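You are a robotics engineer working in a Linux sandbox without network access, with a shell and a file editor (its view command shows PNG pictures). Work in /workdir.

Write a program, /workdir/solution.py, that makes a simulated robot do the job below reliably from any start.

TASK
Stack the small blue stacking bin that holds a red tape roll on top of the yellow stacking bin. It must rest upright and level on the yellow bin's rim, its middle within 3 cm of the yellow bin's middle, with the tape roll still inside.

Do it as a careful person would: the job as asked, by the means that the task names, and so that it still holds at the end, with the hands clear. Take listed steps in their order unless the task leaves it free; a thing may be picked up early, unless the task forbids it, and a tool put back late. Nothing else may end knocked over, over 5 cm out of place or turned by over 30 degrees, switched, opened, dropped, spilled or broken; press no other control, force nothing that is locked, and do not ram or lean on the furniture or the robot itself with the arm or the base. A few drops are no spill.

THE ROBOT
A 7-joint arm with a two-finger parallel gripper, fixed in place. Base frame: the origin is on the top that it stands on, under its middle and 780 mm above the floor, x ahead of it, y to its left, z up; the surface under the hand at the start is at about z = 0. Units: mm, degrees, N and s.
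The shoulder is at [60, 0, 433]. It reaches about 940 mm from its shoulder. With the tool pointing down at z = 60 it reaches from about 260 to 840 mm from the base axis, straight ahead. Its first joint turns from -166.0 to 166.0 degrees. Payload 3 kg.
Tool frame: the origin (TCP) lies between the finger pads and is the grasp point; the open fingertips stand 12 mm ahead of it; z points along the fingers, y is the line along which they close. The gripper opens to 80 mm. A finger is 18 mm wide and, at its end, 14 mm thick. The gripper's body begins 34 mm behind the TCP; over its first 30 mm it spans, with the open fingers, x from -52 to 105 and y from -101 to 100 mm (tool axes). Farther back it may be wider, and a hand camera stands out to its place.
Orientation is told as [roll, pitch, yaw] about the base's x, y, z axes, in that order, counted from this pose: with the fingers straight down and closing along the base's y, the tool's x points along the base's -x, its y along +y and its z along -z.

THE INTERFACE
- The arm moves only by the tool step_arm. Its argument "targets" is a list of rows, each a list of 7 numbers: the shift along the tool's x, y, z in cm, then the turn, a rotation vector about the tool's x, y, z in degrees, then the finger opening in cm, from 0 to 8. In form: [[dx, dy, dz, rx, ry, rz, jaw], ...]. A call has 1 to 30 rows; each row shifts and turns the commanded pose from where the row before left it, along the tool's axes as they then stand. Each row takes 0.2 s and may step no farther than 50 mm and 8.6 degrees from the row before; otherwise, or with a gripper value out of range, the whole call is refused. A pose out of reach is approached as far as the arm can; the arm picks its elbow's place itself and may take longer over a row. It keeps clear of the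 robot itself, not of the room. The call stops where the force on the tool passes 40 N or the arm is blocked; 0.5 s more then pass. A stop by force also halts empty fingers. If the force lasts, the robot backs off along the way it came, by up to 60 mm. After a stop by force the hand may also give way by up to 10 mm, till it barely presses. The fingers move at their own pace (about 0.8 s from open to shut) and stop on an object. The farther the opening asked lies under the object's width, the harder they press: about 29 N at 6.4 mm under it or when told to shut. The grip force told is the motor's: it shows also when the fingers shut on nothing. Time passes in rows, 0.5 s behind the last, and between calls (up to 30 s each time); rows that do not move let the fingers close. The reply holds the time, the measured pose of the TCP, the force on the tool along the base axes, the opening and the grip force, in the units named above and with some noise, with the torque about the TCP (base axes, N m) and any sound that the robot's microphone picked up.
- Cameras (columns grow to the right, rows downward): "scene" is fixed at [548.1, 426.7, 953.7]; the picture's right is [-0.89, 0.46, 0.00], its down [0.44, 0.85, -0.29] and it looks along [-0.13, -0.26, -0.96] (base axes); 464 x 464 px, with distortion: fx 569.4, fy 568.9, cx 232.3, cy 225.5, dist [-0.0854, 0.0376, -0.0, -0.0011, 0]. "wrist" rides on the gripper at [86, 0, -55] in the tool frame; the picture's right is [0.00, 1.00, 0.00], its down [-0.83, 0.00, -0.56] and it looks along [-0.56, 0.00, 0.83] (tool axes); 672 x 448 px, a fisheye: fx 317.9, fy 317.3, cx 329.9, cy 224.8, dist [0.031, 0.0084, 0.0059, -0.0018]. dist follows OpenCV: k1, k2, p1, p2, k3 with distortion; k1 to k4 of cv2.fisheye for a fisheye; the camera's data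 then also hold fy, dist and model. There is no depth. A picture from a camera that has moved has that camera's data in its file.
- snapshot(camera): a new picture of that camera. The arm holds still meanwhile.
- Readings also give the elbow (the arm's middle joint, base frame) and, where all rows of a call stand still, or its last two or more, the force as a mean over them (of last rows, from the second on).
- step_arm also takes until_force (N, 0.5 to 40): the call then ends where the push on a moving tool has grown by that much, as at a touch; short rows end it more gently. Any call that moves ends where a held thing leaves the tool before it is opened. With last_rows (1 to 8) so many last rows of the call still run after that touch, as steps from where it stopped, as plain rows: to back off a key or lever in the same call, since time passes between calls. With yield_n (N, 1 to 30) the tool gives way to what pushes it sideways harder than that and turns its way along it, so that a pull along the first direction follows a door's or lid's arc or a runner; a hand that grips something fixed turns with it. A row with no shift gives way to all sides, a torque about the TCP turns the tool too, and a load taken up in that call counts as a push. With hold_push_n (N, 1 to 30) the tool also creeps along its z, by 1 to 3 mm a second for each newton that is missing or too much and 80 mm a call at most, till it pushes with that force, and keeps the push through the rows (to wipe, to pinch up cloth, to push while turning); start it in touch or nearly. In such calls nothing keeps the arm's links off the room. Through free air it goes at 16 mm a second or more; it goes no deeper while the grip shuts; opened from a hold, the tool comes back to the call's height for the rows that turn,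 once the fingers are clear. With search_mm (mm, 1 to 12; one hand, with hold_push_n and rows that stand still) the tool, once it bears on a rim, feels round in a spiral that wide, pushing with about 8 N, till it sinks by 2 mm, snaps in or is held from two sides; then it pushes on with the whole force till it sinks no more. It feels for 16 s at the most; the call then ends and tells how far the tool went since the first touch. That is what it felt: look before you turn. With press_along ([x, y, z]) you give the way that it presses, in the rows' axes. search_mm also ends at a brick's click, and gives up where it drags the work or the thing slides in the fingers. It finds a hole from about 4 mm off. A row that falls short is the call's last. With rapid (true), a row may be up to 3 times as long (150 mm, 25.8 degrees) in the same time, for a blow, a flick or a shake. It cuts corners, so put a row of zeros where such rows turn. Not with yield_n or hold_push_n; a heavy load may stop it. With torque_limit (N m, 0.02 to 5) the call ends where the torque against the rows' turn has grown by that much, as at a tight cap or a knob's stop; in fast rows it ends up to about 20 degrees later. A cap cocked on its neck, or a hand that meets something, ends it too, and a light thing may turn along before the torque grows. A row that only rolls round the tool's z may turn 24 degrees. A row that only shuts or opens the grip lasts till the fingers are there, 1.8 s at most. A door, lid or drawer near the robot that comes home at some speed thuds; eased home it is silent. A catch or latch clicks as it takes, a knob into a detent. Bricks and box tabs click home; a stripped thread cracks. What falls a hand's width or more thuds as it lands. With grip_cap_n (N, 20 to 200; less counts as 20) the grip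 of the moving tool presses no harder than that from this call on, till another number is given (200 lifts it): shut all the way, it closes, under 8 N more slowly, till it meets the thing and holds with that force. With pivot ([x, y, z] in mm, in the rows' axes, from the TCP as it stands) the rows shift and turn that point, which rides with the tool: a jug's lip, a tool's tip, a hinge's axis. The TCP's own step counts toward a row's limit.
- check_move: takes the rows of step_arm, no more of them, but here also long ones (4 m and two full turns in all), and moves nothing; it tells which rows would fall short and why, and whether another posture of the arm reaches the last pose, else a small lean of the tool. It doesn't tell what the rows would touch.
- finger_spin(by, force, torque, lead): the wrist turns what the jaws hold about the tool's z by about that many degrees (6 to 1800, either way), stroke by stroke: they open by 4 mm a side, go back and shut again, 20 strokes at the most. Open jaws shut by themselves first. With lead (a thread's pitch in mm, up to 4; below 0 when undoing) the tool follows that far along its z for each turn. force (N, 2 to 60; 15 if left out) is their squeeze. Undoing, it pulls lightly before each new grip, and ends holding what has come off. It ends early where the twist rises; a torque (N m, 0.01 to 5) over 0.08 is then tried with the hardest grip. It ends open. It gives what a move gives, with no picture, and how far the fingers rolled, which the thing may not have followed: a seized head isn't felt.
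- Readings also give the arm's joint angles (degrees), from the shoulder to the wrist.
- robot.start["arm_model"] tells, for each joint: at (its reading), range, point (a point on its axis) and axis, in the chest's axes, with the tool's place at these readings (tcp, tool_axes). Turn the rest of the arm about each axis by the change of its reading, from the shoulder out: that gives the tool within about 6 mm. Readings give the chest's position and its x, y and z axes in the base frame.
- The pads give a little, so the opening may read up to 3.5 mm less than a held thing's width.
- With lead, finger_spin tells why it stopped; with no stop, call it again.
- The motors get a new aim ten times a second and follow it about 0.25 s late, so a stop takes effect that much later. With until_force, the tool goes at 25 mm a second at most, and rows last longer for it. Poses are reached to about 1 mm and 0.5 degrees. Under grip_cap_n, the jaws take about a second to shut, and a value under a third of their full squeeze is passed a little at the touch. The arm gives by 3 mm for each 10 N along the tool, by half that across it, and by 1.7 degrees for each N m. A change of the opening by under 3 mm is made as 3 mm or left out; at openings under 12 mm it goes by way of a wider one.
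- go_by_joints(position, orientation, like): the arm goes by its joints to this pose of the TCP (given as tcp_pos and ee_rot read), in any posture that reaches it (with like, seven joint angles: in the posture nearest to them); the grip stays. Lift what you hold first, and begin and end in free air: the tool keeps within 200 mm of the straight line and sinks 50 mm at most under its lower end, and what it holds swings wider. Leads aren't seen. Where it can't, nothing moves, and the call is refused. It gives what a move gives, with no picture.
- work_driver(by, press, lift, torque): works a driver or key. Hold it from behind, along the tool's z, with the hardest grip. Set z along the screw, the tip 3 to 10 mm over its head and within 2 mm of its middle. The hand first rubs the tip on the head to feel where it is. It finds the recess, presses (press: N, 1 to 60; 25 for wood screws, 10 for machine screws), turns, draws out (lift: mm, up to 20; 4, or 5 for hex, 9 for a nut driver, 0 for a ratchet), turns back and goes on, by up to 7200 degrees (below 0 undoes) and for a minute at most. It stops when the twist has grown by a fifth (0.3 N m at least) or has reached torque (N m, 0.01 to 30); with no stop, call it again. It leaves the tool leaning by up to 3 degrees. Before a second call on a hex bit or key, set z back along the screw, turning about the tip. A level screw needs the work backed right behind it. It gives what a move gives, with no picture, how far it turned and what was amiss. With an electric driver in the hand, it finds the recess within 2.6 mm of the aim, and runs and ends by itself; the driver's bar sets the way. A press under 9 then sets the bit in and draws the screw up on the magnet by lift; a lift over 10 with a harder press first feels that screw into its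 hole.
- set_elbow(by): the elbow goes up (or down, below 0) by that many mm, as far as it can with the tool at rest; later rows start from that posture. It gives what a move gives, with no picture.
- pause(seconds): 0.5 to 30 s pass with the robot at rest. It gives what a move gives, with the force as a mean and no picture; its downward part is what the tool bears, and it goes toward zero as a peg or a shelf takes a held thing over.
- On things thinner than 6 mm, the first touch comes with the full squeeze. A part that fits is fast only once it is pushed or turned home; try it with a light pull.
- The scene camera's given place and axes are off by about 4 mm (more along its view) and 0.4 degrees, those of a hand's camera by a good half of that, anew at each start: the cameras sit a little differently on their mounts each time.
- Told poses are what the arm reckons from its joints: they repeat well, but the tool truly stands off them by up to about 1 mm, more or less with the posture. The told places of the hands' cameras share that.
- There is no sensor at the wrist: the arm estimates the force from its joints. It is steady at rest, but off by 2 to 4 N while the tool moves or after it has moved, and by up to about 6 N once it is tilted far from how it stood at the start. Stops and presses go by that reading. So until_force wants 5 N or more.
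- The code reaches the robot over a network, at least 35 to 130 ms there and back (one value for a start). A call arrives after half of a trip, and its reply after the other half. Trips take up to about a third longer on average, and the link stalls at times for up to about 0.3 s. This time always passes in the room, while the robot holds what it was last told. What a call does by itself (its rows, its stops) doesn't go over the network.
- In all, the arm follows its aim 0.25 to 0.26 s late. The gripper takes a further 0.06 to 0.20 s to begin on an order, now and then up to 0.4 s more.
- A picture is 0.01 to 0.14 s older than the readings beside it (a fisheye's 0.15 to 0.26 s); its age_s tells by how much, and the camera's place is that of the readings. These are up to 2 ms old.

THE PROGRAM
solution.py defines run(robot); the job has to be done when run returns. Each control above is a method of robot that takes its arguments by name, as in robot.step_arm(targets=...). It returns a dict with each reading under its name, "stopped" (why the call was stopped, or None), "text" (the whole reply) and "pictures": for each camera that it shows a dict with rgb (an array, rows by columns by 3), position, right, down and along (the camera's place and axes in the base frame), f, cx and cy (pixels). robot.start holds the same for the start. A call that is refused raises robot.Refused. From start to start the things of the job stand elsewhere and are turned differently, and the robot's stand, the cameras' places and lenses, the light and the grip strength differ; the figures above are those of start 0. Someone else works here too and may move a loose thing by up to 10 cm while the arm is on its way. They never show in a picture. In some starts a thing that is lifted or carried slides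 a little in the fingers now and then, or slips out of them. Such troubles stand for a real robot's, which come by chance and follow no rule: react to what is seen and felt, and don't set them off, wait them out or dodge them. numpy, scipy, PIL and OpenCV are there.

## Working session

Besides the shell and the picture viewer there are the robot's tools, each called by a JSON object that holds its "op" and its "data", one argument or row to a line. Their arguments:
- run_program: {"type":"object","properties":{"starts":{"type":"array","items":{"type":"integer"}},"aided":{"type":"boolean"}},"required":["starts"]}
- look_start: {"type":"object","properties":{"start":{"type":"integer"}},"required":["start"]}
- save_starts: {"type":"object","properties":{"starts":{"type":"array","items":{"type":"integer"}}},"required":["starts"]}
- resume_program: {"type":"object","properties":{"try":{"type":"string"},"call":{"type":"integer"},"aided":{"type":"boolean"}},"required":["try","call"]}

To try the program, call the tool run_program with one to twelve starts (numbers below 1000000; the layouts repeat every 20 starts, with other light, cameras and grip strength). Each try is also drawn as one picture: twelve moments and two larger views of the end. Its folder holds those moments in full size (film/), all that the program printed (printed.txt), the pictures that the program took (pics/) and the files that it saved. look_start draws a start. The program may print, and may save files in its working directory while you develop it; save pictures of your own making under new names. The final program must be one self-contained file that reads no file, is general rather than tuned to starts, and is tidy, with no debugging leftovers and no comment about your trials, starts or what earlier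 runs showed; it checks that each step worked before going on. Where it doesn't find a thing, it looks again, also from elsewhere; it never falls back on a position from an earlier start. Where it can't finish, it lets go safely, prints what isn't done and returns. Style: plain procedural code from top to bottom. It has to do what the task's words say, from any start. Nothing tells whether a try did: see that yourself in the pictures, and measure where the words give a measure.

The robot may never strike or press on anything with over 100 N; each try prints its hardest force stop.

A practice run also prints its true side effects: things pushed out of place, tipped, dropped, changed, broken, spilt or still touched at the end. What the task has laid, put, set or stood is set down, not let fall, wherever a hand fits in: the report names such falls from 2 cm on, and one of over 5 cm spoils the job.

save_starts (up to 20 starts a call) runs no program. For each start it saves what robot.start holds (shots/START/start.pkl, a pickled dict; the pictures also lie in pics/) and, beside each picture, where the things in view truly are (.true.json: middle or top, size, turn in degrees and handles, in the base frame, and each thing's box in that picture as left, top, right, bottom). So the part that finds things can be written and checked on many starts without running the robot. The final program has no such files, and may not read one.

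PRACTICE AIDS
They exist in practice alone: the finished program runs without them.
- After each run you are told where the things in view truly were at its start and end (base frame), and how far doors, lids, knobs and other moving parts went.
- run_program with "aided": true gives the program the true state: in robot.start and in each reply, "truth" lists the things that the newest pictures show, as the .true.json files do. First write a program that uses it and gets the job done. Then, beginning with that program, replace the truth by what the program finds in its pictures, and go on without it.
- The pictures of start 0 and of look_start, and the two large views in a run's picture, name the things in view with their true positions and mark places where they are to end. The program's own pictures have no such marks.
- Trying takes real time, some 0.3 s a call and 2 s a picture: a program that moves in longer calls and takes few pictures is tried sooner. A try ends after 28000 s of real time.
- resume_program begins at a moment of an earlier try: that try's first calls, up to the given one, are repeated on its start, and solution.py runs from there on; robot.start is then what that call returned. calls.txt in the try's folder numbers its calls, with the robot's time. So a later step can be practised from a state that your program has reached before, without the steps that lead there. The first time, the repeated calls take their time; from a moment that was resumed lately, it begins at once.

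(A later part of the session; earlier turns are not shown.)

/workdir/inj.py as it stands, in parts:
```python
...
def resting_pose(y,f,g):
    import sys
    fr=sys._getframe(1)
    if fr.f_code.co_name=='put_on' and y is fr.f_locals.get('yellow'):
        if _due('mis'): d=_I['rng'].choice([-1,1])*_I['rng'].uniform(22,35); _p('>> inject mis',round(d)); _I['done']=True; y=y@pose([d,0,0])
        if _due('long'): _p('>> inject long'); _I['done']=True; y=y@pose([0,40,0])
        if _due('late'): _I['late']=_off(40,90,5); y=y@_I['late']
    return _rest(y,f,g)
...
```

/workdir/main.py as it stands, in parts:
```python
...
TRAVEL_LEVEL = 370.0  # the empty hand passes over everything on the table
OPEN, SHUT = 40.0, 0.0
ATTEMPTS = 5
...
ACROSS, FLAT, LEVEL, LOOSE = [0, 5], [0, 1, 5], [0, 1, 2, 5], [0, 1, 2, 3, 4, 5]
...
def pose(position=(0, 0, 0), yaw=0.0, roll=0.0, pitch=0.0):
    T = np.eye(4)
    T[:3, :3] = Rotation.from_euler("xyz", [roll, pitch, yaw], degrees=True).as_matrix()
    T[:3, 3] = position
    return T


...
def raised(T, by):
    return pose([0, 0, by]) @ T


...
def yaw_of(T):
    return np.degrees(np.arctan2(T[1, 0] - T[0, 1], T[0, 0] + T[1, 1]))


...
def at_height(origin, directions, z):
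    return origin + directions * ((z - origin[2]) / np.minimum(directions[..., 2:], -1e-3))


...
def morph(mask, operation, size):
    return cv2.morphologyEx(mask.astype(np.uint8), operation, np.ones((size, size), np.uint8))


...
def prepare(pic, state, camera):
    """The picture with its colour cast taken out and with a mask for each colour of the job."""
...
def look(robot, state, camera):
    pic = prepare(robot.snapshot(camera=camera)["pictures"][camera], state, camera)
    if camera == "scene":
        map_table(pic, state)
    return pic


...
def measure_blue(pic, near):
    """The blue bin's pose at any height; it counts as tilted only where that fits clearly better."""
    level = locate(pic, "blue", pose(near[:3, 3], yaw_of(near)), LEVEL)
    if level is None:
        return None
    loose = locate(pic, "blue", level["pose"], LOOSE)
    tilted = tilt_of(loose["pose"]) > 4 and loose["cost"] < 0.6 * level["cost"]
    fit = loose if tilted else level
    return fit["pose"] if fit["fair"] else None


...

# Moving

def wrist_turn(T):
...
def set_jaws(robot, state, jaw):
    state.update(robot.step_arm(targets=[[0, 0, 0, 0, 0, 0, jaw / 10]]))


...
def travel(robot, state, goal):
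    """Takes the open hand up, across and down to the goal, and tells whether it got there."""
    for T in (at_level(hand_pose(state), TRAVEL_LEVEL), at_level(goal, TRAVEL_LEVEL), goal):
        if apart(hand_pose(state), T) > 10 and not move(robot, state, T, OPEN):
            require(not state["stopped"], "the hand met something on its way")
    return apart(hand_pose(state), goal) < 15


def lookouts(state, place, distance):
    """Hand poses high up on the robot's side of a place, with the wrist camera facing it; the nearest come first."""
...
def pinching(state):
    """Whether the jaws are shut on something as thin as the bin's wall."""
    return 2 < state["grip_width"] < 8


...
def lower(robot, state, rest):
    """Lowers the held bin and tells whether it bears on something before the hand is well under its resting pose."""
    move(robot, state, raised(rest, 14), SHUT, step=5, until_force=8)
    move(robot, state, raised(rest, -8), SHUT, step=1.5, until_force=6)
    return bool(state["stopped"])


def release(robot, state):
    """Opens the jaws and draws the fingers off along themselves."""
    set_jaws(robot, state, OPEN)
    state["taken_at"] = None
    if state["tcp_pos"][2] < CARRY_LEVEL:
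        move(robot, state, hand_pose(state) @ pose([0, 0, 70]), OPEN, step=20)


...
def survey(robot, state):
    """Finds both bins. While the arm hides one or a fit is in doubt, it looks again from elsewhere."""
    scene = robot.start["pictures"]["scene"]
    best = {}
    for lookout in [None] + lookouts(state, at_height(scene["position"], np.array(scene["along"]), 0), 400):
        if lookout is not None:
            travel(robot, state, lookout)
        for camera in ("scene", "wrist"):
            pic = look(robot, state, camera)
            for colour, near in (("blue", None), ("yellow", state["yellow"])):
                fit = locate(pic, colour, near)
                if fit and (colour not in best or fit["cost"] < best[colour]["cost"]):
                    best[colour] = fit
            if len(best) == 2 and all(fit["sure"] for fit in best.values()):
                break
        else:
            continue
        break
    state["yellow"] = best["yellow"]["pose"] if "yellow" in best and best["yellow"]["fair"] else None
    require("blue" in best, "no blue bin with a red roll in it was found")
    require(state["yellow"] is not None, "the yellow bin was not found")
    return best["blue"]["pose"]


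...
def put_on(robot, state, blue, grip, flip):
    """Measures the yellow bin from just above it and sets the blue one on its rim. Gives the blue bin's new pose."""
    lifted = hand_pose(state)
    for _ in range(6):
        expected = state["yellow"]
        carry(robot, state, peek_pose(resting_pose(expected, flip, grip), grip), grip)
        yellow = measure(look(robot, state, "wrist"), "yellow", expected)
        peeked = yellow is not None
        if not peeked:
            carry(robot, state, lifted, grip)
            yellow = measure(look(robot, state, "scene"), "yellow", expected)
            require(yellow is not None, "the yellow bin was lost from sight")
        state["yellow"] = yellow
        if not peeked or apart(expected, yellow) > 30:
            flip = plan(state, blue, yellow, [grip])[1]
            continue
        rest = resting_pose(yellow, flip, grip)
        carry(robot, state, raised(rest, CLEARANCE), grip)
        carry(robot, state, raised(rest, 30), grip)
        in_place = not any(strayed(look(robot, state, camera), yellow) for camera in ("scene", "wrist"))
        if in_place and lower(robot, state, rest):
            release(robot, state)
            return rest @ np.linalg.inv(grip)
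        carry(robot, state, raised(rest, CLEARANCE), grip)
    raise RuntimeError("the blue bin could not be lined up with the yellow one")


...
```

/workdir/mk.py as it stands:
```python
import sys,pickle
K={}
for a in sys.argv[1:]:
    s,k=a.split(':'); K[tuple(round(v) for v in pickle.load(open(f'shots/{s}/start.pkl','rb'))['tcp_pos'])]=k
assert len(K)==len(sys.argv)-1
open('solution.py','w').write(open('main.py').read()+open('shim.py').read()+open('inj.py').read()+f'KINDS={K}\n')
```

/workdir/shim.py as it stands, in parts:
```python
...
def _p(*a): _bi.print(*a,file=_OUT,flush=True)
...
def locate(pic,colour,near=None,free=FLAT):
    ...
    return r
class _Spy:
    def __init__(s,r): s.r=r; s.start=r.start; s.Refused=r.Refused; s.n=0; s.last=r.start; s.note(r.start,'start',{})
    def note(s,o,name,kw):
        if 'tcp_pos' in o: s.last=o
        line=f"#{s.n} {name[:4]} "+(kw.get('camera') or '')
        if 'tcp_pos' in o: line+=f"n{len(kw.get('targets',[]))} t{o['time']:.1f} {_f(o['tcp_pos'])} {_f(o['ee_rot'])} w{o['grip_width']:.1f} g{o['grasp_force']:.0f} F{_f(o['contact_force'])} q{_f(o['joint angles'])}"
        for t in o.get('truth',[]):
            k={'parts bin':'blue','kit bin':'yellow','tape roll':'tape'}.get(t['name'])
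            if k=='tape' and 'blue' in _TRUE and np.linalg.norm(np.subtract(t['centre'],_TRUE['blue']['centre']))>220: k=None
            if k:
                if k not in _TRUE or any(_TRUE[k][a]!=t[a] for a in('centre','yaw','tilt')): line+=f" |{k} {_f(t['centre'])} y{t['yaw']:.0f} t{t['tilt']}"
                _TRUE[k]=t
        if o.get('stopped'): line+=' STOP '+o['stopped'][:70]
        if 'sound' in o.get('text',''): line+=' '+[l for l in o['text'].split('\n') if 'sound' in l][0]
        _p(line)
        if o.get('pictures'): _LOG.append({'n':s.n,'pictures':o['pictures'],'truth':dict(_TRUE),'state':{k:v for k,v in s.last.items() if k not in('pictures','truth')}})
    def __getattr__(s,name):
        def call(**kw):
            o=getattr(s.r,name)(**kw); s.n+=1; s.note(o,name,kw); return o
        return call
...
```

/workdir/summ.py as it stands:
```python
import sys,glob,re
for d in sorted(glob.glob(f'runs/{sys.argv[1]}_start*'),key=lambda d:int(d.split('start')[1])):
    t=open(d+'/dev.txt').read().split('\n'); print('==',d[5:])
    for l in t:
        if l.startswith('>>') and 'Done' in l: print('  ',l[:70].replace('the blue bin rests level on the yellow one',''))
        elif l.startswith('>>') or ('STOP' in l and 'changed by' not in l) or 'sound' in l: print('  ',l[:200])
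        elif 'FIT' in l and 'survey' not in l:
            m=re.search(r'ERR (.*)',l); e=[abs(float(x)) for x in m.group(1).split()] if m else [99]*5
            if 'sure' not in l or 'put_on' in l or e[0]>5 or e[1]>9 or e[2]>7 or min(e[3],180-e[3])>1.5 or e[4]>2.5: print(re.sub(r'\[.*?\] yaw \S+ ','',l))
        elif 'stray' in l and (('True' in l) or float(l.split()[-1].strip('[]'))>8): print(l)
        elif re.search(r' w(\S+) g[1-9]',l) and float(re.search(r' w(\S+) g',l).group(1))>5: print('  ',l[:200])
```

```bash
cd /workdir && python summ.py 015 | cut -c1-170; echo; cut -c1-230 runs/015_start55/dev.txt | tail -25
```

```text
== 015_start40
   >> inject b1 [-15 70] 21
   FIT pick_up fish 2 blue tilt 0.0 c0.26 fair ERR -0.7 -2.5 -0.5 -0.0 0.0
   FIT put_on fish 3 yellow tilt 0.0 c0.01 sure ERR -1.6 1.3 -0.5 -0.2 0.0
   >> Done: , 3 mm off its midd
== 015_start42
   >> inject b2 [-1 -86] 7
   FIT pick_up fish 2 blue tilt 0.0 c0.52 POOR ERR -0.1 -14.7 -0.5 -0.8 0.0
   >> Attempt 1: the blue bin has moved.
   FIT pick_up fish 2 blue tilt 0.0 c0.19 fair ERR -1.0 -0.8 -0.5 -0.5 0.0
   FIT put_on fish 3 yellow tilt 0.0 c0.02 sure ERR -1.6 -0.9 -0.5 -0.6 0.0
   >> Done: , 1 mm off its midd
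== 015_start43
   >> inject b3
   >> Attempt 1: the blue bin has moved.
   FIT pick_up fish 2 blue tilt 0.0 c0.19 fair ERR 1.6 4.7 -0.5 -0.1 0.0
   FIT put_on fish 3 yellow tilt 0.0 c0.05 sure ERR 2.6 3.7 -0.5 0.4 0.0
   FIT inspect fish 3 yellow tilt 0.0 c0.02 sure ERR 5.1 -1.5 -0.5 0.2 0.0
   >> Done: , 3 mm off its midd
== 015_start44
   FIT pick_up fish 2 blue tilt 0.0 c0.25 fair ERR -0.0 -0.0 -0.5 0.0 0.0
   >> inject y1 [-67 -17] -7
   FIT put_on fish 3 yellow NONE
   FIT put_on radi 3 yellow tilt 0.0 c0.03 sure ERR -5.8 0.2 -0.5 -0.5 0.0
   FIT put_on fish 3 yellow tilt 0.0 c0.07 sure ERR 2.8 -0.2 -0.5 -0.0 0.0
   >> Done: , 3 mm off its midd
== 015_start47
   >> inject y2
   FIT put_on fish 3 yellow NONE
   FIT put_on radi 3 yellow tilt 0.0 c0.03 sure ERR 1.0 5.3 -0.5 -0.2 0.0
   FIT put_on fish 3 yellow tilt 0.0 c0.03 sure ERR -0.3 0.4 -0.5 -0.3 0.0
   >> Done: , 2 mm off its midd
== 015_start51
   FIT put_on fish 3 yellow tilt 0.0 c0.01 sure ERR -1.6 1.1 -0.5 0.2 0.0
   >> inject late [47 25] -2
   stray radi True [27. 26.]
   FIT put_on fish 3 yellow tilt 0.0 c0.01 sure ERR -1.9 0.9 -0.5 0.2 0.0
   >> Done: , 3 mm off its midd
== 015_start52
   FIT pick_up fish 2 blue tilt 0.0 c0.23 fair ERR -1.2 -1.4 -0.5 -0.1 0.0
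   FIT put_on fish 3 yellow tilt 0.0 c0.09 sure ERR 0.6 -1.3 -0.5 0.1 0.0
   >> inject late [64 51] -4
   stray radi True [32. 31.]
   FIT put_on fish 3 yellow tilt 0.0 c0.05 sure ERR -2.4 -1.1 -0.5 0.2 0.0
   >> Done: , 4 mm off its midd
== 015_start54
   FIT pick_up fish 2 blue tilt 0.0 c0.24 fair ERR -1.2 -3.2 -0.5 -0.2 0.0
   FIT put_on fish 3 yellow tilt 0.0 c0.01 sure ERR -1.5 -1.6 -0.5 -0.3 0.0
   >> inject mis -34
   FIT inspect fish 4 blue tilt 0.0 c0.49 fair ERR 38.6 75.6 127.2 -90.2 -37.0
   FIT inspect fish 6 blue tilt 37.9 c0.21 fair ERR -1.7 -1.7 -2.2 -0.3 0.9
   FIT inspect fish 4 blue tilt 0.0 c0.54 fair ERR -18.8 51.8 106.1 -90.1 -37.0
   FIT inspect fish 4 blue tilt 0.0 c0.50 fair ERR 2.9 -2.2 29.3 0.3 -37.0
   >> Attempt 1: the blue bin does not rest level on the yellow bin's rim.
   FIT approach fish 4 blue tilt 0.0 c0.49 fair ERR -7.8 -33.2 -28.3 180.0 -37.0
   FIT approach fish 6 blue tilt 28.2 c0.21 fair ERR -5.2 3.5 -9.2 179.6 -8.8
   FIT approach fish 4 blue tilt 0.0 c0.44 fair ERR 55.4 44.7 74.9 -90.5 -37.0
   FIT approach fish 4 blue tilt 0.0 c0.45 fair ERR 58.0 43.2 81.4 -90.6 -37.0
   FIT put_on fish 3 yellow tilt 0.0 c0.02 sure ERR -2.2 -2.1 -0.5 -0.5 0.0
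   >> Done: , 2 mm off its midd
== 015_start55
   FIT pick_up fish 2 blue tilt 0.0 c0.23 fair ERR 1.7 -3.5 -0.5 -0.1 0.0
   FIT put_on fish 3 yellow tilt 0.0 c0.06 sure ERR 0.4 -3.0 -0.5 -0.7 0.0
   >> inject mis 33
   FIT inspect fish 4 blue NONE
   FIT inspect fish 3 yellow NONE
   FIT inspect fish 4 blue tilt 0.0 c0.63 POOR ERR 65.5 -23.9 15.0 -92.9 -53.0
   FIT inspect fish 6 blue NONE
== 015_start56
   FIT pick_up fish 2 blue tilt 0.0 c0.20 fair ERR -0.3 1.0 -0.5 -0.5 0.0
   FIT put_on fish 3 yellow tilt 0.0 c0.01 sure ERR 1.0 0.8 -0.5 -0.2 0.0
   >> inject long
   FIT inspect fish 3 yellow NONE
   >> Attempt 1: the blue bin stands 41 mm off the yellow bin's middle.
   FIT put_on fish 3 yellow tilt 0.0 c0.06 sure ERR 1.0 -2.3 -0.5 0.0 0.0
   >> Done: , 2 mm off its midd
== 015_start60
   FIT pick_up fish 2 blue tilt 0.0 c0.23 fair ERR 2.0 -2.8 -0.5 0.3 0.0
   >> inject drop 7 13
   FIT put_on fish 3 yellow tilt 0.0 c0.05 sure ERR -5.3 2.3 -0.5 -0.2 0.0
   >> Done: , 6 mm off its midd
== 015_start62
   >> inject swing 2 13
   FIT put_on fish 3 yellow tilt 0.0 c0.01 sure ERR 0.1 -3.2 -0.5 -0.2 0.0
   >> Done: , 1 mm off its midd

#10 snap wrist
   roll [-2 2]
#11 step n7 t18.7 [469 137 222] [-0 0 180] w3.9 g26 F[0 1 -2] q[47 5 -28 151 6 25 -166] |blue [464 71 207] y90 t1 |tape [464 71 183] y90 t1
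#12 step n24 t24.3 [401 285 232] [15 0 53] w3.9 g26 F[-0 1 -2] q[69 7 -31 144 30 38 -40] |blue [351 329 234] y-37 t15 |tape [348 329 210] y-36 t15
#13 snap wrist
   FIT put_on fish 3 yellow [392 328 38] yaw -37.7 tilt 0.0 c0.06 sure ERR 0.4 -3.0 -0.5 -0.7 0.0
>> inject mis 33
#14 step n4 t25.8 [470 268 222] [0 -0 52] w3.9 g26 F[-0 -0 -1] q[73 15 -38 139 19 30 -33] |blue [421 311 208] y-38 t0 |tape [424 308 184] y-37 t0
#15 step n3 t27.0 [469 268 157] [0 -0 52] w3.9 g26 F[-0 0 -3] q[65 25 -28 137 30 23 -41] |blue [420 311 143] y-38 t0 |tape [422 308 119] y-37 t0
#16 snap scene
   stray radi False [4. 2.]
#17 snap wrist
#18 step n4 t28.7 [470 269 140] [-0 0 52] w3.9 g26 F[0 2 -2] q[64 28 -26 136 32 22 -42] |blue [421 312 126] y-38 t0 |tape [423 309 102] y-37 t0
#19 step n15 t31.8 [470 269 127] [0 0 52] w3.9 g26 F[-0 0 -1] q[61 30 -23 135 34 20 -44] |blue [421 312 113] y-38 t0 |tape [423 309 89] y-37 t0 STOP stopped in row 13: the force on the tool changed by as much as was ask
#20 step n1 t32.9 [469 269 127] [0 0 52] w40.0 g0 F[-1 1 2] q[61 30 -23 135 34 20 -44] |blue [413 318 105] y-38 t17 |tape [400 327 75] y-37 t17
#21 step n4 t34.3 [469 269 195] [0 0 52] w39.8 g0 F[-2 1 -3] q[68 19 -32 139 22 27 -35] |blue [441 289 138] y-27 t52 |yellow [409 317 38] y-36 t0 |tape [443 283 105] y-25 t52
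#22 step n5 t35.9 [469 268 370] [0 0 52] w39.8 g0 F[-1 1 -1] q[72 -7 -38 135 -6 51 -15] |blue [442 288 313] y-28 t52 |tape [444 283 279] y-26 t52
#23 step n5 t37.4 [314 231 371] [-0 -0 36] w39.8 g0 F[0 2 -2] q[67 -36 -26 159 -18 55 21] |blue [290 257 314] y-40 t52 |tape [288 250 281] y-38 t52
#24 snap wrist |blue [291 257 314] y-41 t52 |tape [290 250 281] y-39 t52
   FIT inspect fish 4 blue NONE
   FIT inspect fish 3 yellow NONE
#25 step n9 t40.0 [432 179 369] [0 -0 97] w39.8 g0 F[-1 2 -2] q[79 -30 -52 147 -28 56 -50] |blue [399 173 312] y15 t53 |tape [404 170 279] y17 t53
#26 snap wrist
   FIT inspect fish 4 blue [468 167 327] yaw -77.9 tilt 0.0 c0.63 POOR ERR 65.5 -23.9 15.0 -92.9 -53.0
   FIT inspect fish 6 blue NONE
```

View /workdir/runs/015_start55/film.png

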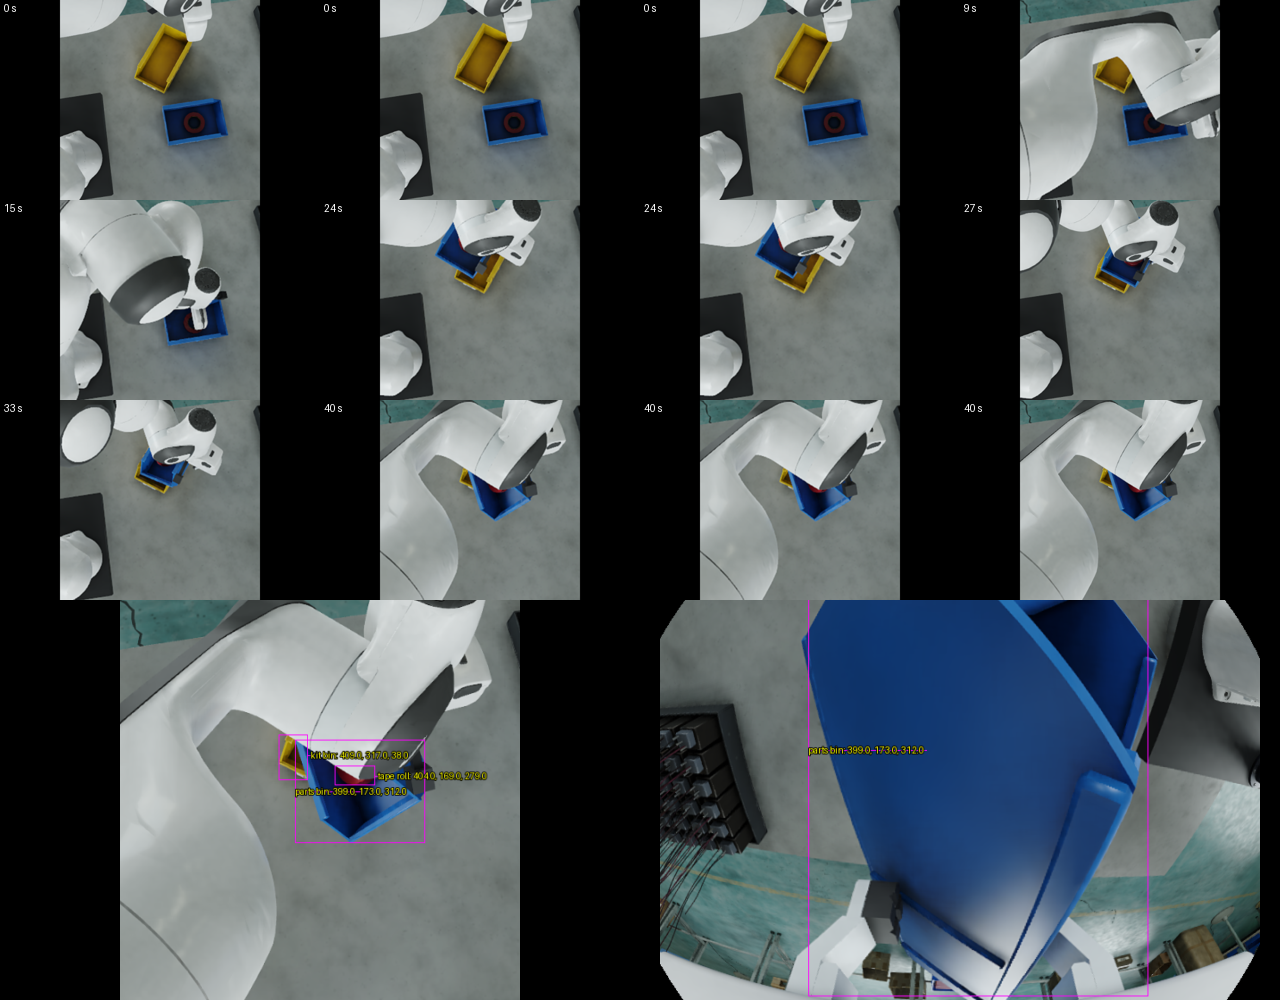

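```bash
cd /workdir && cp main.py main_v2.py && python - <<'E'
s=open('main.py').read()
def rep(a,b):
    global s
    assert s.count(a)==1,(s.count(a),a)
    s=s.replace(a,b)
rep('''    level = locate(pic, "blue", pose(near[:3, 3], yaw_of(near)), LEVEL)
    if level is None:
        return None
    loose = locate(pic, "blue", level["pose"], LOOSE)
''','''    level = locate(pic, "blue", pose(near[:3, 3], yaw_of(near)), LEVEL)
    loose = locate(pic, "blue", level["pose"], LOOSE) if level else None
    if loose is None:
        return None
''')
rep('OPEN, SHUT = 40.0, 0.0','OPEN, SLACK, SHUT = 40.0, 13.0, 0.0  # in slack jaws the bin can sag, but not fall')
rep('''def release(robot, state):''','''def stands_alone(robot, state):
    """Slackens the jaws and tells whether the bin keeps its place in the picture. One that sags is pinched again."""
    before = look(robot, state, "wrist")
    set_jaws(robot, state, SLACK)
    state.update(robot.pause(seconds=0.5))
    after = look(robot, state, "wrist")
    if shifted(before, after):
        set_jaws(robot, state, SHUT)
    return not pinching(state)


def release(robot, state):''')
rep('''# Moving
''','''def shifted(before, after):
    """Whether the blue bin has moved between two pictures of the wrist camera at rest."""
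    masks = [pic["blue"] | pic["red"] for pic in (before, after)]
    changed = (masks[0] != masks[1]) & ((before["gripper"] | after["gripper"]) == 0)
    return morph(changed, cv2.MORPH_OPEN, 7).sum() > 0.05 * masks[0].sum()


# Moving
''')
rep('if in_place and lower(robot, state, rest):','if in_place and lower(robot, state, rest) and stands_alone(robot, state):')
rep('''    for lookout in [None] + lookouts(state, at_height(scene["position"], np.array(scene["along"]), 0), 400):
        if lookout is not None:
            travel(robot, state, lookout)
        for camera in ("scene", "wrist"):
            pic = look(robot, state, camera)
            for colour, near in (("blue", None), ("yellow", state["yellow"])):
                fit = locate(pic, colour, near)
                if fit and (colour not in best or fit["cost"] < best[colour]["cost"]):
                    best[colour] = fit
            if len(best) == 2 and all(fit["sure"] for fit in best.values()):
                break
        else:
            continue
        break
''','''    for lookout, camera in itertools.product([None] + lookouts(state, centre, 400), ("scene", "wrist")):
        if lookout is not None:
            travel(robot, state, lookout)
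        pic = look(robot, state, camera)
        for colour, near in (("blue", None), ("yellow", state["yellow"])):
            fit = locate(pic, colour, near)
            if fit and (colour not in best or fit["cost"] < best[colour]["cost"]):
                best[colour] = fit
        if len(best) == 2 and all(fit["sure"] for fit in best.values()):
            break
''')
rep('''    scene = robot.start["pictures"]["scene"]
''','''    scene = robot.start["pictures"]["scene"]
    centre = at_height(scene["position"], np.array(scene["along"]), 0)
''')
open('main.py','w').write(s)
t=open('shim.py').read()
t=t.replace('class _Spy:','''_shifted=shifted
def shifted(a,b):
    m=[p["blue"]|p["red"] for p in (a,b)]; c=(m[0]!=m[1])&((a["gripper"]|b["gripper"])==0)
    r=_shifted(a,b); _p('>> shifted',r,m[0].sum(),round(c.sum()/m[0].sum(),3),round(morph(c,cv2.MORPH_OPEN,7).sum()/m[0].sum(),3)); return r
class _Spy:''')
open('shim.py','w').write(t)
E
sed -i "s/or 'put_on' in l or/or/; s/if 'sure' not in l or e/if ('sure' not in l and 'pick_up' not in l) or e/" summ.py
python mk.py 41:mis 45:mis 46:mis 48:mis 49:mis 55:mis 54:mis 50:none 53:none 57:none 58:none 59:none && python -c "import ast;ast.parse(open('solution.py').read())"
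```

```text
(no output)
```

{"op": "run_program", "data": {
  "starts": [41,45,46,48,49,55,54,50,53,57,58,59],
  "aided": true
}}

```text
start 41: the program ran to its end; ended at 49 s after 42 calls; force stops 0; side effects: none; picture: runs/016_start41/film.png
truly, at the start (base frame, mm): parts bin middle [628.0, 120.0, 38.0], turned 90.0 degrees; kit bin middle [688.0, 461.0, 38.0], turned -176.0 degrees; tape roll middle [628.0, 120.0, 14.0], turned 90.0 degrees
truly, at the end (base frame, mm): parts bin middle [688.0, 461.0, 113.0], turned -176.0 degrees; kit bin middle [688.0, 461.0, 38.0], turned -176.0 degrees; tape roll middle [684.0, 461.0, 89.0], turned -176.0 degrees; field coil middle [855.0, 341.0, 172.0], turned 89.0 degrees; field coil middle [854.0, 295.0, 172.0], turned 89.0 degrees; field coil middle [855.0, 389.0, 171.0], turned 90.0 degrees; field coil middle [855.0, 436.0, 172.0], turned 91.0 degrees; field coil middle [912.0, 341.0, 172.0], turned 88.0 degrees; field coil middle [855.0, 482.0, 172.0], turned 90.0 degrees; field coil middle [912.0, 295.0, 172.0], turned 91.0 degrees; field coil middle [912.0, 388.0, 172.0], turned 91.0 degrees; field coil middle [912.0, 436.0, 172.0], turned 91.0 degrees; field coil middle [854.0, 530.0, 171.0], turned 92.0 degrees; field coil middle [912.0, 482.0, 172.0], turned 89.0 degrees; field coil middle [969.0, 341.0, 171.0], turned 88.0 degrees; field coil middle [968.0, 295.0, 172.0], turned 90.0 degrees
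Done: the blue bin rests level on the yellow one, 1 mm off its middle, with the roll inside.

start 45: the program ran to its end; ended at 52 s after 42 calls; force stops 0; side effects: none; picture: runs/016_start45/film.png
truly, at the start (base frame, mm): parts bin middle [488.0, 233.0, 38.0], turned 135.0 degrees; kit bin middle [342.0, 394.0, 38.0], turned 37.0 degrees; tape roll middle [488.0, 233.0, 14.0], turned 135.0 degrees
truly, at the end (base frame, mm): parts bin middle [343.0, 390.0, 113.0], turned -142.0 degrees; kit bin middle [342.0, 394.0, 38.0], turned 37.0 degrees; tape roll middle [338.0, 386.0, 89.0], turned -142.0 degrees
Done: the blue bin rests level on the yellow one, 1 mm off its middle, with the roll inside.

start 46: the program ran to its end; ended at 60 s after 51 calls; force stops 0; side effects: none; picture: runs/016_start46/film.png
truly, at the start (base frame, mm): parts bin middle [550.0, 163.0, 38.0], turned 90.0 degrees; kit bin middle [615.0, 346.0, 38.0], turned -86.0 degrees; tape roll middle [550.0, 163.0, 14.0], turned 90.0 degrees
truly, at the end (base frame, mm): parts bin middle [612.0, 346.0, 113.0], turned 93.0 degrees; kit bin middle [615.0, 346.0, 38.0], turned -86.0 degrees; tape roll middle [609.0, 355.0, 89.0], turned 95.0 degrees
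Done: the blue bin rests level on the yellow one, 3 mm off its middle, with the roll inside.

start 48: the program ran to its end; ended at 52 s after 42 calls; force stops 0; side effects: none; picture: runs/016_start48/film.png
truly, at the start (base frame, mm): parts bin middle [370.0, 243.0, 38.0], turned 0.0 degrees; kit bin middle [725.0, 228.0, 38.0], turned -94.0 degrees; tape roll middle [370.0, 243.0, 14.0], turned 0.0 degrees
truly, at the end (base frame, mm): parts bin middle [725.0, 229.0, 113.0], turned -93.0 degrees; kit bin middle [725.0, 228.0, 38.0], turned -93.0 degrees; tape roll middle [725.0, 222.0, 89.0], turned -94.0 degrees
Done: the blue bin rests level on the yellow one, 1 mm off its middle, with the roll inside.

start 49: the program ran to its end; ended at 49 s after 42 calls; force stops 0; side effects: none; picture: runs/016_start49/film.png
truly, at the start (base frame, mm): parts bin middle [470.0, 292.0, 38.0], turned 0.0 degrees; kit bin middle [844.0, 60.0, 38.0], turned 154.0 degrees; field coil middle [645.0, -204.0, 172.0], turned -1.0 degrees; field coil middle [691.0, -205.0, 172.0], turned -1.0 degrees; field coil middle [645.0, -262.0, 172.0], turned 1.0 degrees; field coil middle [739.0, -205.0, 171.0], turned 0.0 degrees; field coil middle [691.0, -262.0, 172.0], turned -2.0 degrees; field coil middle [645.0, -318.0, 172.0], turned 0.0 degrees; field coil middle [738.0, -262.0, 172.0], turned 1.0 degrees; field coil middle [786.0, -205.0, 172.0], turned 1.0 degrees; tape roll middle [470.0, 292.0, 14.0], turned 0.0 degrees; field coil middle [691.0, -319.0, 171.0], turned -2.0 degrees
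truly, at the end (base frame, mm): parts bin middle [844.0, 60.0, 113.0], turned -26.0 degrees; kit bin middle [844.0, 60.0, 38.0], turned 154.0 degrees; tape roll middle [848.0, 56.0, 89.0], turned -28.0 degrees; field coil middle [739.0, -205.0, 171.0], turned 0.0 degrees; field coil middle [786.0, -205.0, 172.0], turned 1.0 degrees; field coil middle [691.0, -205.0, 172.0], turned -1.0 degrees; field coil middle [832.0, -205.0, 172.0], turned 0.0 degrees; field coil middle [645.0, -204.0, 172.0], turned -1.0 degrees; field coil middle [880.0, -204.0, 171.0], turned 2.0 degrees; field coil middle [738.0, -262.0, 172.0], turned 1.0 degrees; field coil middle [786.0, -262.0, 172.0], turned 1.0 degrees; field coil middle [691.0, -262.0, 172.0], turned -2.0 degrees; field coil middle [832.0, -262.0, 172.0], turned -1.0 degrees; field coil middle [645.0, -262.0, 172.0], turned 1.0 degrees; field coil middle [880.0, -262.0, 172.0], turned 1.0 degrees; field coil middle [738.0, -319.0, 172.0], turned 0.0 degrees
Done: the blue bin rests level on the yellow one, 5 mm off its middle, with the roll inside.

start 55: the program ran to its end; ended at 57 s after 42 calls; force stops 0; side effects: none; picture: runs/016_start55/film.png
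truly, at the start (base frame, mm): parts bin middle [465.0, 70.0, 38.0], turned 90.0 degrees; kit bin middle [393.0, 331.0, 38.0], turned -37.0 degrees; tape roll middle [465.0, 70.0, 14.0], turned 90.0 degrees
truly, at the end (base frame, mm): parts bin middle [394.0, 331.0, 113.0], turned -38.0 degrees; kit bin middle [393.0, 331.0, 38.0], turned -37.0 degrees; tape roll middle [392.0, 332.0, 89.0], turned -37.0 degrees
Done: the blue bin rests level on the yellow one, 1 mm off its middle, with the roll inside.

start 54: the program ran to its end; ended at 47 s after 42 calls; force stops 0; side effects: none; picture: runs/016_start54/film.png
truly, at the start (base frame, mm): parts bin middle [550.0, 59.0, 38.0], turned 90.0 degrees; kit bin middle [600.0, 443.0, 38.0], turned 113.0 degrees; tape roll middle [550.0, 59.0, 14.0], turned 90.0 degrees; field coil middle [854.0, 295.0, 172.0], turned 89.0 degrees; field coil middle [855.0, 342.0, 172.0], turned 89.0 degrees
truly, at the end (base frame, mm): parts bin middle [600.0, 442.0, 113.0], turned 113.0 degrees; kit bin middle [600.0, 443.0, 38.0], turned 113.0 degrees; tape roll middle [597.0, 451.0, 89.0], turned 113.0 degrees
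Done: the blue bin rests level on the yellow one, 2 mm off its middle, with the roll inside.

start 50: the program ran to its end; ended at 33 s after 28 calls; force stops 0; side effects: none; picture: runs/016_start50/film.png
truly, at the start (base frame, mm): parts bin middle [500.0, 236.0, 38.0], turned 90.0 degrees; kit bin middle [525.0, 444.0, 38.0], turned -126.0 degrees; tape roll middle [550.0, -154.0, 10.0], turned 90.0 degrees; tape roll middle [600.0, -284.0, 10.0], turned 90.0 degrees; tape roll middle [500.0, 236.0, 14.0], turned 90.0 degrees; lacing cord cone middle [800.0, -250.0, 68.0], turned 90.0 degrees; copper coil middle [248.0, -352.0, 8.0], turned 94.0 degrees
truly, at the end (base frame, mm): parts bin middle [525.0, 446.0, 113.0], turned 54.0 degrees; kit bin middle [525.0, 444.0, 38.0], turned -126.0 degrees; tape roll middle [524.0, 445.0, 89.0], turned 54.0 degrees
Done: the blue bin rests level on the yellow one, 2 mm off its middle, with the roll inside.

start 53: the program ran to its end; ended at 46 s after 30 calls; force stops 0; side effects: none; picture: runs/016_start53/film.png
truly, at the start (base frame, mm): parts bin middle [482.0, 511.0, 38.0], turned 135.0 degrees; kit bin middle [141.0, 675.0, 38.0], turned -93.0 degrees; tape roll middle [482.0, 511.0, 14.0], turned 135.0 degrees; field coil middle [466.0, 742.0, 172.0], turned 134.0 degrees; field coil middle [434.0, 776.0, 172.0], turned 134.0 degrees; field coil middle [400.0, 808.0, 171.0], turned 135.0 degrees
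truly, at the end (base frame, mm): parts bin middle [140.0, 674.0, 113.0], turned -93.0 degrees; kit bin middle [141.0, 675.0, 38.0], turned -93.0 degrees; tape roll middle [146.0, 684.0, 89.0], turned -89.0 degrees
Done: the blue bin rests level on the yellow one, 2 mm off its middle, with the roll inside.

start 57: the program ran to its end; ended at 35 s after 27 calls; force stops 0; side effects: none; picture: runs/016_start57/film.png
truly, at the start (base frame, mm): parts bin middle [315.0, 414.0, 38.0], turned 135.0 degrees; kit bin middle [84.0, 750.0, 38.0], turned -119.0 degrees
truly, at the end (base frame, mm): parts bin middle [87.0, 754.0, 113.0], turned -119.0 degrees; kit bin middle [84.0, 750.0, 38.0], turned -119.0 degrees; tape roll middle [86.0, 752.0, 89.0], turned -119.0 degrees; field coil middle [365.0, 844.0, 171.0], turned 135.0 degrees; field coil middle [332.0, 878.0, 172.0], turned 136.0 degrees; field coil middle [399.0, 811.0, 172.0], turned 134.0 degrees; field coil middle [299.0, 910.0, 172.0], turned 135.0 degrees; field coil middle [431.0, 777.0, 172.0], turned 134.0 degrees; field coil middle [265.0, 943.0, 171.0], turned 137.0 degrees; field coil middle [406.0, 884.0, 172.0], turned 136.0 degrees; field coil middle [372.0, 918.0, 172.0], turned 136.0 degrees; field coil middle [439.0, 850.0, 172.0], turned 133.0 degrees; field coil middle [339.0, 950.0, 172.0], turned 134.0 degrees; field coil middle [472.0, 818.0, 172.0], turned 136.0 degrees; field coil middle [305.0, 984.0, 172.0], turned 136.0 degrees
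Done: the blue bin rests level on the yellow one, 5 mm off its middle, with the roll inside.

start 58: the program ran to its end; ended at 41 s after 29 calls; force stops 0; side effects: none; picture: runs/016_start58/film.png
truly, at the start (base frame, mm): parts bin middle [240.0, 467.0, 38.0], turned 135.0 degrees; kit bin middle [2.0, 688.0, 38.0], turned -3.0 degrees; tape roll middle [240.0, 467.0, 14.0], turned 135.0 degrees
truly, at the end (base frame, mm): parts bin middle [2.0, 687.0, 113.0], turned -4.0 degrees; kit bin middle [2.0, 688.0, 38.0], turned -3.0 degrees; tape roll middle [8.0, 686.0, 89.0], turned -3.0 degrees
Done: the blue bin rests level on the yellow one, 2 mm off its middle, with the roll inside.

start 59: the program ran to its end; ended at 38 s after 28 calls; force stops 0; side effects: none; picture: runs/016_start59/film.png
truly, at the start (base frame, mm): parts bin middle [635.0, 120.0, 38.0], turned 90.0 degrees; kit bin middle [508.0, 481.0, 38.0], turned 11.0 degrees; tape roll middle [635.0, 120.0, 14.0], turned 90.0 degrees
truly, at the end (base frame, mm): parts bin middle [507.0, 483.0, 113.0], turned 11.0 degrees; kit bin middle [508.0, 481.0, 38.0], turned 11.0 degrees; tape roll middle [508.0, 482.0, 89.0], turned 11.0 degrees; field coil middle [855.0, 342.0, 172.0], turned 89.0 degrees; field coil middle [855.0, 389.0, 171.0], turned 90.0 degrees; field coil middle [854.0, 295.0, 172.0], turned 89.0 degrees; field coil middle [855.0, 436.0, 172.0], turned 91.0 degrees
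Done: the blue bin rests level on the yellow one, 2 mm off its middle, with the roll inside.
```

```bash
cd /workdir && python summ.py 016 | cut -c1-170; echo; cut -c1-200 runs/016_start46/dev.txt | sed -n '/inject/,$p' | grep -v snap| sed 's/q\[[^]]*\]//'
```

```text
== 016_start41
   >> inject mis -24
   >> shifted True 136900 0.083 0.059
   >> shifted False 130372 0.021 0.001
   >> Done: , 1 mm off its midd
== 016_start45
   FIT approach fish 4 blue tilt 0.0 c0.36 fair ERR 0.2 -2.1 -0.9 0.3 0.0
   FIT approach fish 6 blue tilt 1.0 c0.34 fair ERR 0.1 -2.5 -1.6 0.2 1.0
   >> inject mis 34
   >> shifted True 140237 0.118 0.096
   >> shifted False 145931 0.042 0.03
   >> Done: , 1 mm off its midd
== 016_start46
   >> inject mis 27
   #21 step n1 t26.6 [617 257 128] [0 0 3] w13.1 g1 F[0 0 0] q[35 40 -10 111 12 30 13] |blue [614 323 108] y93 t10 |tape [614 319 84] y93 t10
   #22 paus n0 t27.7 [616 257 127] [0 0 3] w13.1 g1 F[-0 0 0] q[35 40 -10 111 12 30 13]
   >> shifted True 137198 0.135 0.109
   >> shifted False 139573 0.008 0.0
   >> Done: , 3 mm off its midd
== 016_start48
   >> inject mis 27
   #22 paus n0 t29.6 [716 136 127] [0 0 -4] w12.9 g1 F[-1 1 0] q[30 49 -21 96 25 40 0] |tape [722 189 87] y-92 t7
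   >> shifted True 147814 0.091 0.064
   >> shifted False 151275 0.019 0.0
   >> Done: , 1 mm off its midd
== 016_start49
   >> inject mis -32
   >> shifted True 142920 0.086 0.061
   >> shifted False 140682 0.037 0.02
   >> Done: , 5 mm off its midd
== 016_start50
   >> shifted False 149433 0.012 0.0
   >> Done: , 2 mm off its midd
== 016_start53
   >> shifted False 137074 0.021 0.0
   >> Done: , 2 mm off its midd
== 016_start54
   >> inject mis -34
   #21 step n1 t28.3 [590 472 126] [-0 -0 23] w13.0 g1 F[0 2 0] q[39 53 4 85 -5 43 22] |blue [612 413 111] y113 t5 |tape [611 416 86] y113 t5
   >> shifted True 138731 0.105 0.083
   >> shifted False 132964 0.009 0.001
   >> Done: , 2 mm off its midd
== 016_start55
   >> inject mis 33
   #21 step n1 t32.6 [471 269 128] [0 -0 53] w12.9 g1 F[-0 1 1] q[62 30 -24 135 35 21 -45] |blue [419 312 110] y-37 t6 |tape [423 308 87] y-36 t6
   >> shifted True 146870 0.089 0.064
   >> shifted False 150068 0.023 0.0
   >> Done: , 1 mm off its midd
== 016_start57
   >> shifted False 133116 0.028 0.01
   FIT inspect fish 4 blue tilt 0.0 c0.09 sure ERR -5.1 0.6 -1.5 -0.4 0.0
   FIT inspect fish 6 blue tilt 1.1 c0.08 sure ERR -5.3 0.3 -1.8 -0.5 1.1
   FIT inspect fish 3 yellow tilt 0.0 c0.07 sure ERR -5.4 -0.3 -0.5 0.3 0.0
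   >> Done: , 5 mm off its midd
== 016_start58
   >> shifted False 143431 0.006 0.0
   >> Done: , 2 mm off its midd
== 016_start59
   >> shifted False 145050 0.009 0.0
   >> Done: , 2 mm off its midd

>> inject mis 27
#14 step n4 t19.7 [616 256 223] [0 -0 4] w3.8 g29 F[-1 1 -4]  |blue [613 321 208] y94 t0 |tape [613 321 184] y94 t0
#15 step n3 t20.9 [616 256 157] [0 -0 3] w3.8 g29 F[1 -0 -1]  |blue [613 321 141] y93 t0 |tape [613 320 117] y93 t0
   stray radi False [2. 0.]
#18 step n4 t22.6 [617 255 141] [-0 0 3] w3.8 g29 F[0 1 -2]  |blue [614 320 126] y93 t0 |tape [614 320 102] y93 t0
#19 step n15 t25.5 [616 257 128] [0 0 3] w3.8 g29 F[-0 -0 -1]  |blue [614 322 112] y93 t0 |tape [614 321 88] y93 t0 STOP stopped in row 12: the force on the tool changed by as
#21 step n1 t26.6 [617 257 128] [0 0 3] w13.1 g1 F[0 0 0]  |blue [614 323 108] y93 t10 |tape [614 319 84] y93 t10
#22 paus n0 t27.7 [616 257 127] [0 0 3] w13.1 g1 F[-0 0 0] 
>> shifted True 137198 0.135 0.109
#24 step n1 t29.6 [616 256 128] [-0 0 3] w3.8 g29 F[-1 -1 -1]  |blue [613 322 118] y93 t1 |tape [611 332 94] y95 t1
#25 step n4 t30.9 [616 256 222] [0 0 4] w3.8 g29 F[1 0 -2]  |blue [613 321 213] y94 t0 |tape [611 332 189] y95 t0
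#26 step n4 t33.1 [578 306 232] [15 0 3] w3.8 g29 F[2 -1 -3]  |blue [575 371 240] y93 t15 |tape [573 387 219] y95 t15
   FIT put_on fish 3 yellow [611 347 38] yaw -86.6 tilt 0.0 c0.09 sure ERR -1.1 -4.2 -0.5 -0.6 0.0
#28 step n3 t34.5 [615 282 222] [0 -0 3] w3.8 g29 F[-1 0 -2]  |blue [612 347 213] y93 t0 |tape [610 358 189] y95 t0
#29 step n3 t35.6 [615 283 157] [0 -0 3] w3.8 g29 F[-0 -1 -2]  |blue [612 348 148] y93 t0 |tape [610 358 124] y95 t0
#32 step n4 t37.3 [615 280 140] [0 -0 3] w3.8 g29 F[-1 -0 -0]  |blue [611 346 131] y93 t0 |tape [609 356 107] y95 t0
#33 step n14 t40.7 [615 283 121] [0 0 3] w3.8 g29 F[0 -1 0]  |blue [612 348 113] y93 t0 |tape [609 358 89] y95 t0
#34 step n5 t42.3 [614 282 220] [-0 0 3] w3.8 g29 F[0 -0 -3]  |blue [611 347 211] y93 t1 |tape [609 357 186] y95 t1
#35 step n3 t43.5 [578 305 232] [15 -0 4] w3.8 g29 F[1 0 -2]  |blue [575 370 240] y93 t14 |tape [572 385 219] y95 t14
   FIT put_on fish 3 yellow [611 346 38] yaw -86.6 tilt 0.0 c0.08 sure ERR -0.4 -4.3 -0.5 -0.6 0.0
#37 step n3 t44.8 [615 281 222] [0 0 3] w3.8 g29 F[0 1 -3]  |blue [612 347 213] y93 t0 |tape [609 356 189] y95 t0
#38 step n3 t46.2 [615 281 157] [0 -0 3] w3.8 g29 F[-1 0 -2]  |blue [612 347 148] y93 t0 |tape [610 356 124] y95 t0
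#41 step n4 t47.9 [614 282 141] [0 -0 3] w3.8 g29 F[-1 0 -1]  |blue [611 347 132] y93 t0 |tape [609 356 108] y95 t0
#42 step n15 t51.8 [615 281 122] [0 0 3] w3.8 g28 F[-1 -1 -1]  |blue [611 346 113] y93 t0 |tape [609 355 89] y95 t0 STOP stopped in row 15: the force on the tool changed by as 
#44 step n1 t53.4 [615 281 122] [0 0 3] w13.0 g0 F[-1 -0 0]  |blue [612 346 113] y93 t0
#45 paus n0 t54.5 [615 281 122] [0 0 3] w13.0 g0 F[-1 -0 0] 
>> shifted False 139573 0.008 0.0
#47 step n1 t55.8 [614 282 122] [0 0 3] w39.8 g0 F[-1 -1 0] 
#48 step n4 t57.1 [614 281 192] [0 0 3] w39.8 g0 F[0 -1 -1] 
#49 step n5 t58.7 [614 282 370] [0 0 3] w39.8 g0 F[-2 0 -1] 
#50 step n4 t60.2 [498 282 370] [-0 -0 30] w39.8 g0 F[0 -0 0] 
   FIT inspect fish 4 blue [609 344 111] yaw 92.8 tilt 0.0 c0.03 sure ERR -1.5 3.2 -1.8 -0.2 0.0
   FIT inspect fish 6 blue [609 344 112] yaw 93.1 tilt 0.8 c0.03 sure ERR -1.8 3.1 -1.2 0.1 0.8
   FIT inspect fish 3 yellow [609 342 38] yaw -86.6 tilt 0.0 c0.05 sure ERR 4.1 -6.0 -0.5 -0.6 0.0
   roll [12 1]
>> Done: the blue bin rests level on the yellow one, 3 mm off its middle, with the roll inside.
```

```bash
cd /workdir && cat > t6.py <<'E'
import pickle,sys,re,glob,numpy as np,cv2
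import main as M
def pairs(d):
    L={e['n']:e for e in pickle.load(open(d+'/log.pkl','rb'))}
    t=open(d+'/dev.txt').read().split('\n')
    for i,l in enumerate(t):
        if 'paus' in l:
            n=int(l.split()[0][1:]); r=[x for x in t[i:i+4] if 'shifted' in x][0].split()[2]
            out=[]
            for k in (n-2,n+1):
                e=L[k]; st=dict(e['state'],camera_offset=0); out.append(M.prepare(e['pictures']['wrist'],st,'wrist'))
            yield n,r,out
if __name__=='__main__':
    rows=[]
    for s,idx in ((41,0),(45,1),(49,1),(49,0)):
        n,r,(a,b)=list(pairs(f'runs/016_start{s}'))[idx]
        m=[p['blue']|p['red'] for p in (a,b)]; free=(a['gripper']|b['gripper'])==0
        v=np.dstack([m[0]*255,m[1]*255,m[1]*255]).astype(np.uint8); v[~free]=80
        rows.append(np.hstack([a['rgb'],b['rgb'],v]))
    cv2.imwrite('pics/e2.png',cv2.resize(np.vstack(rows),None,fx=.6,fy=.6,interpolation=cv2.INTER_AREA)[...,::-1])
E
python t6.py
```

```text
(no output)
```

View /workdir/pics/e2.png

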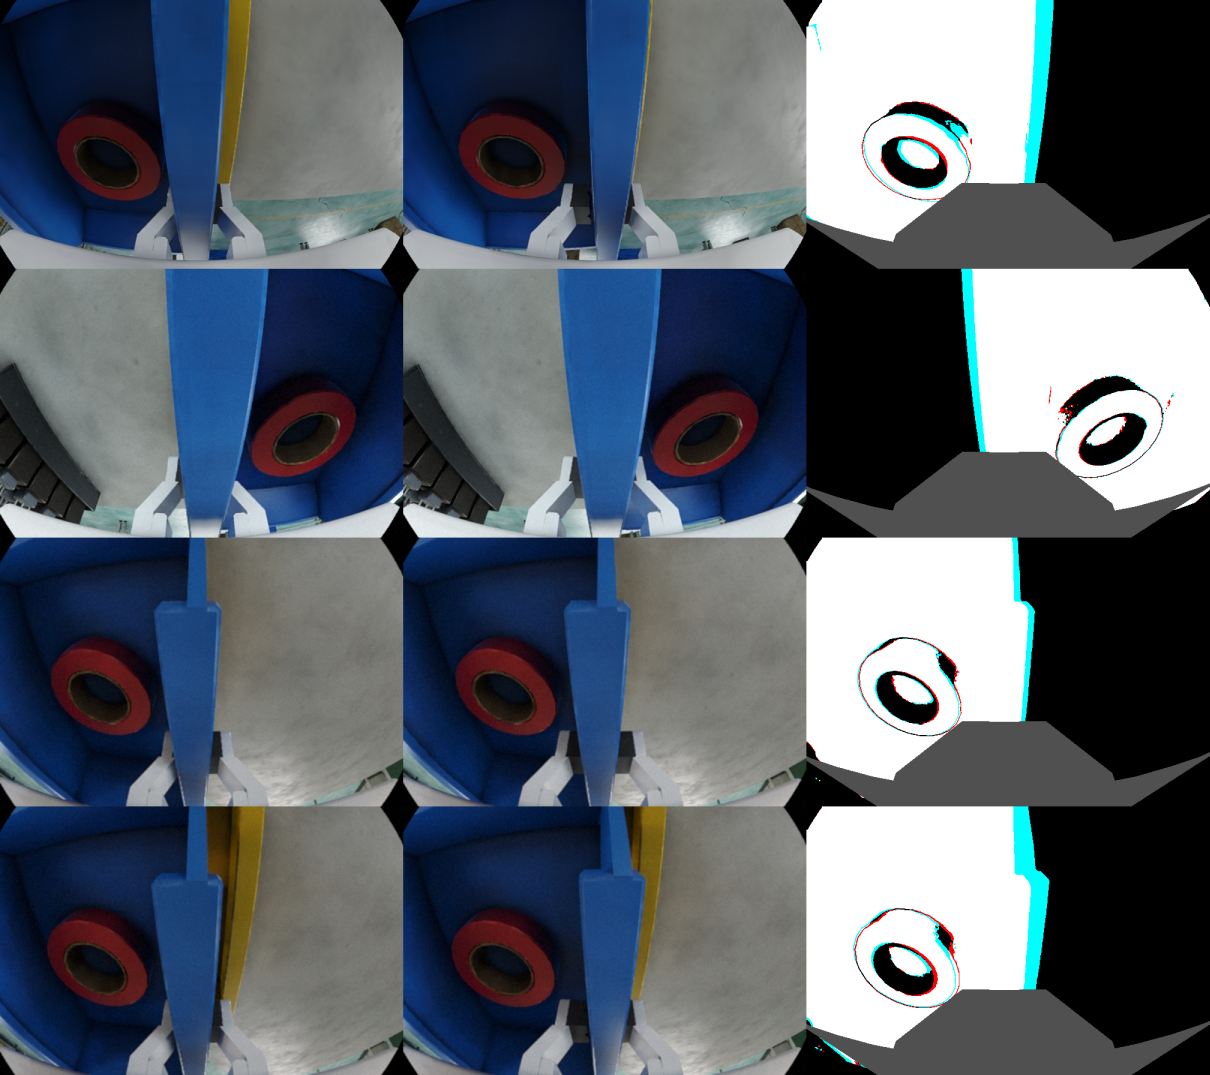

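```bash
cd /workdir && python - <<'E'
s=open('main.py').read()
def rep(a,b):
    global s
    assert s.count(a)==1,(s.count(a),a)
    s=s.replace(a,b)
rep('40.0, 13.0, 0.0','40.0, 22.0, 0.0')
rep('''    state.update(robot.pause(seconds=0.5))
    after = look(robot, state, "wrist")
    if shifted(before, after):''','''    if shifted(before, look(robot, state, "wrist")):''')
rep('> 0.05 * masks[0].sum()','> 0.07 * masks[0].sum()')
rep('raised(rest, -8)','raised(rest, -14)')
open('main.py','w').write(s)
t=open('inj.py').read()
t=t.replace("d=_I['rng'].choice([-1,1])*_I['rng'].uniform(22,35)","d=_I['rng'].choice([-1,1])*_I['rng'].uniform(14,35)")
open('inj.py','w').write(t)
E
python mk.py 61:mis 63:mis 64:mis 65:mis 66:mis 67:mis 68:mis 69:mis 70:mis 71:mis 72:mis 73:mis && python -c "import ast;ast.parse(open('solution.py').read())"
```

```text
(no output)
```

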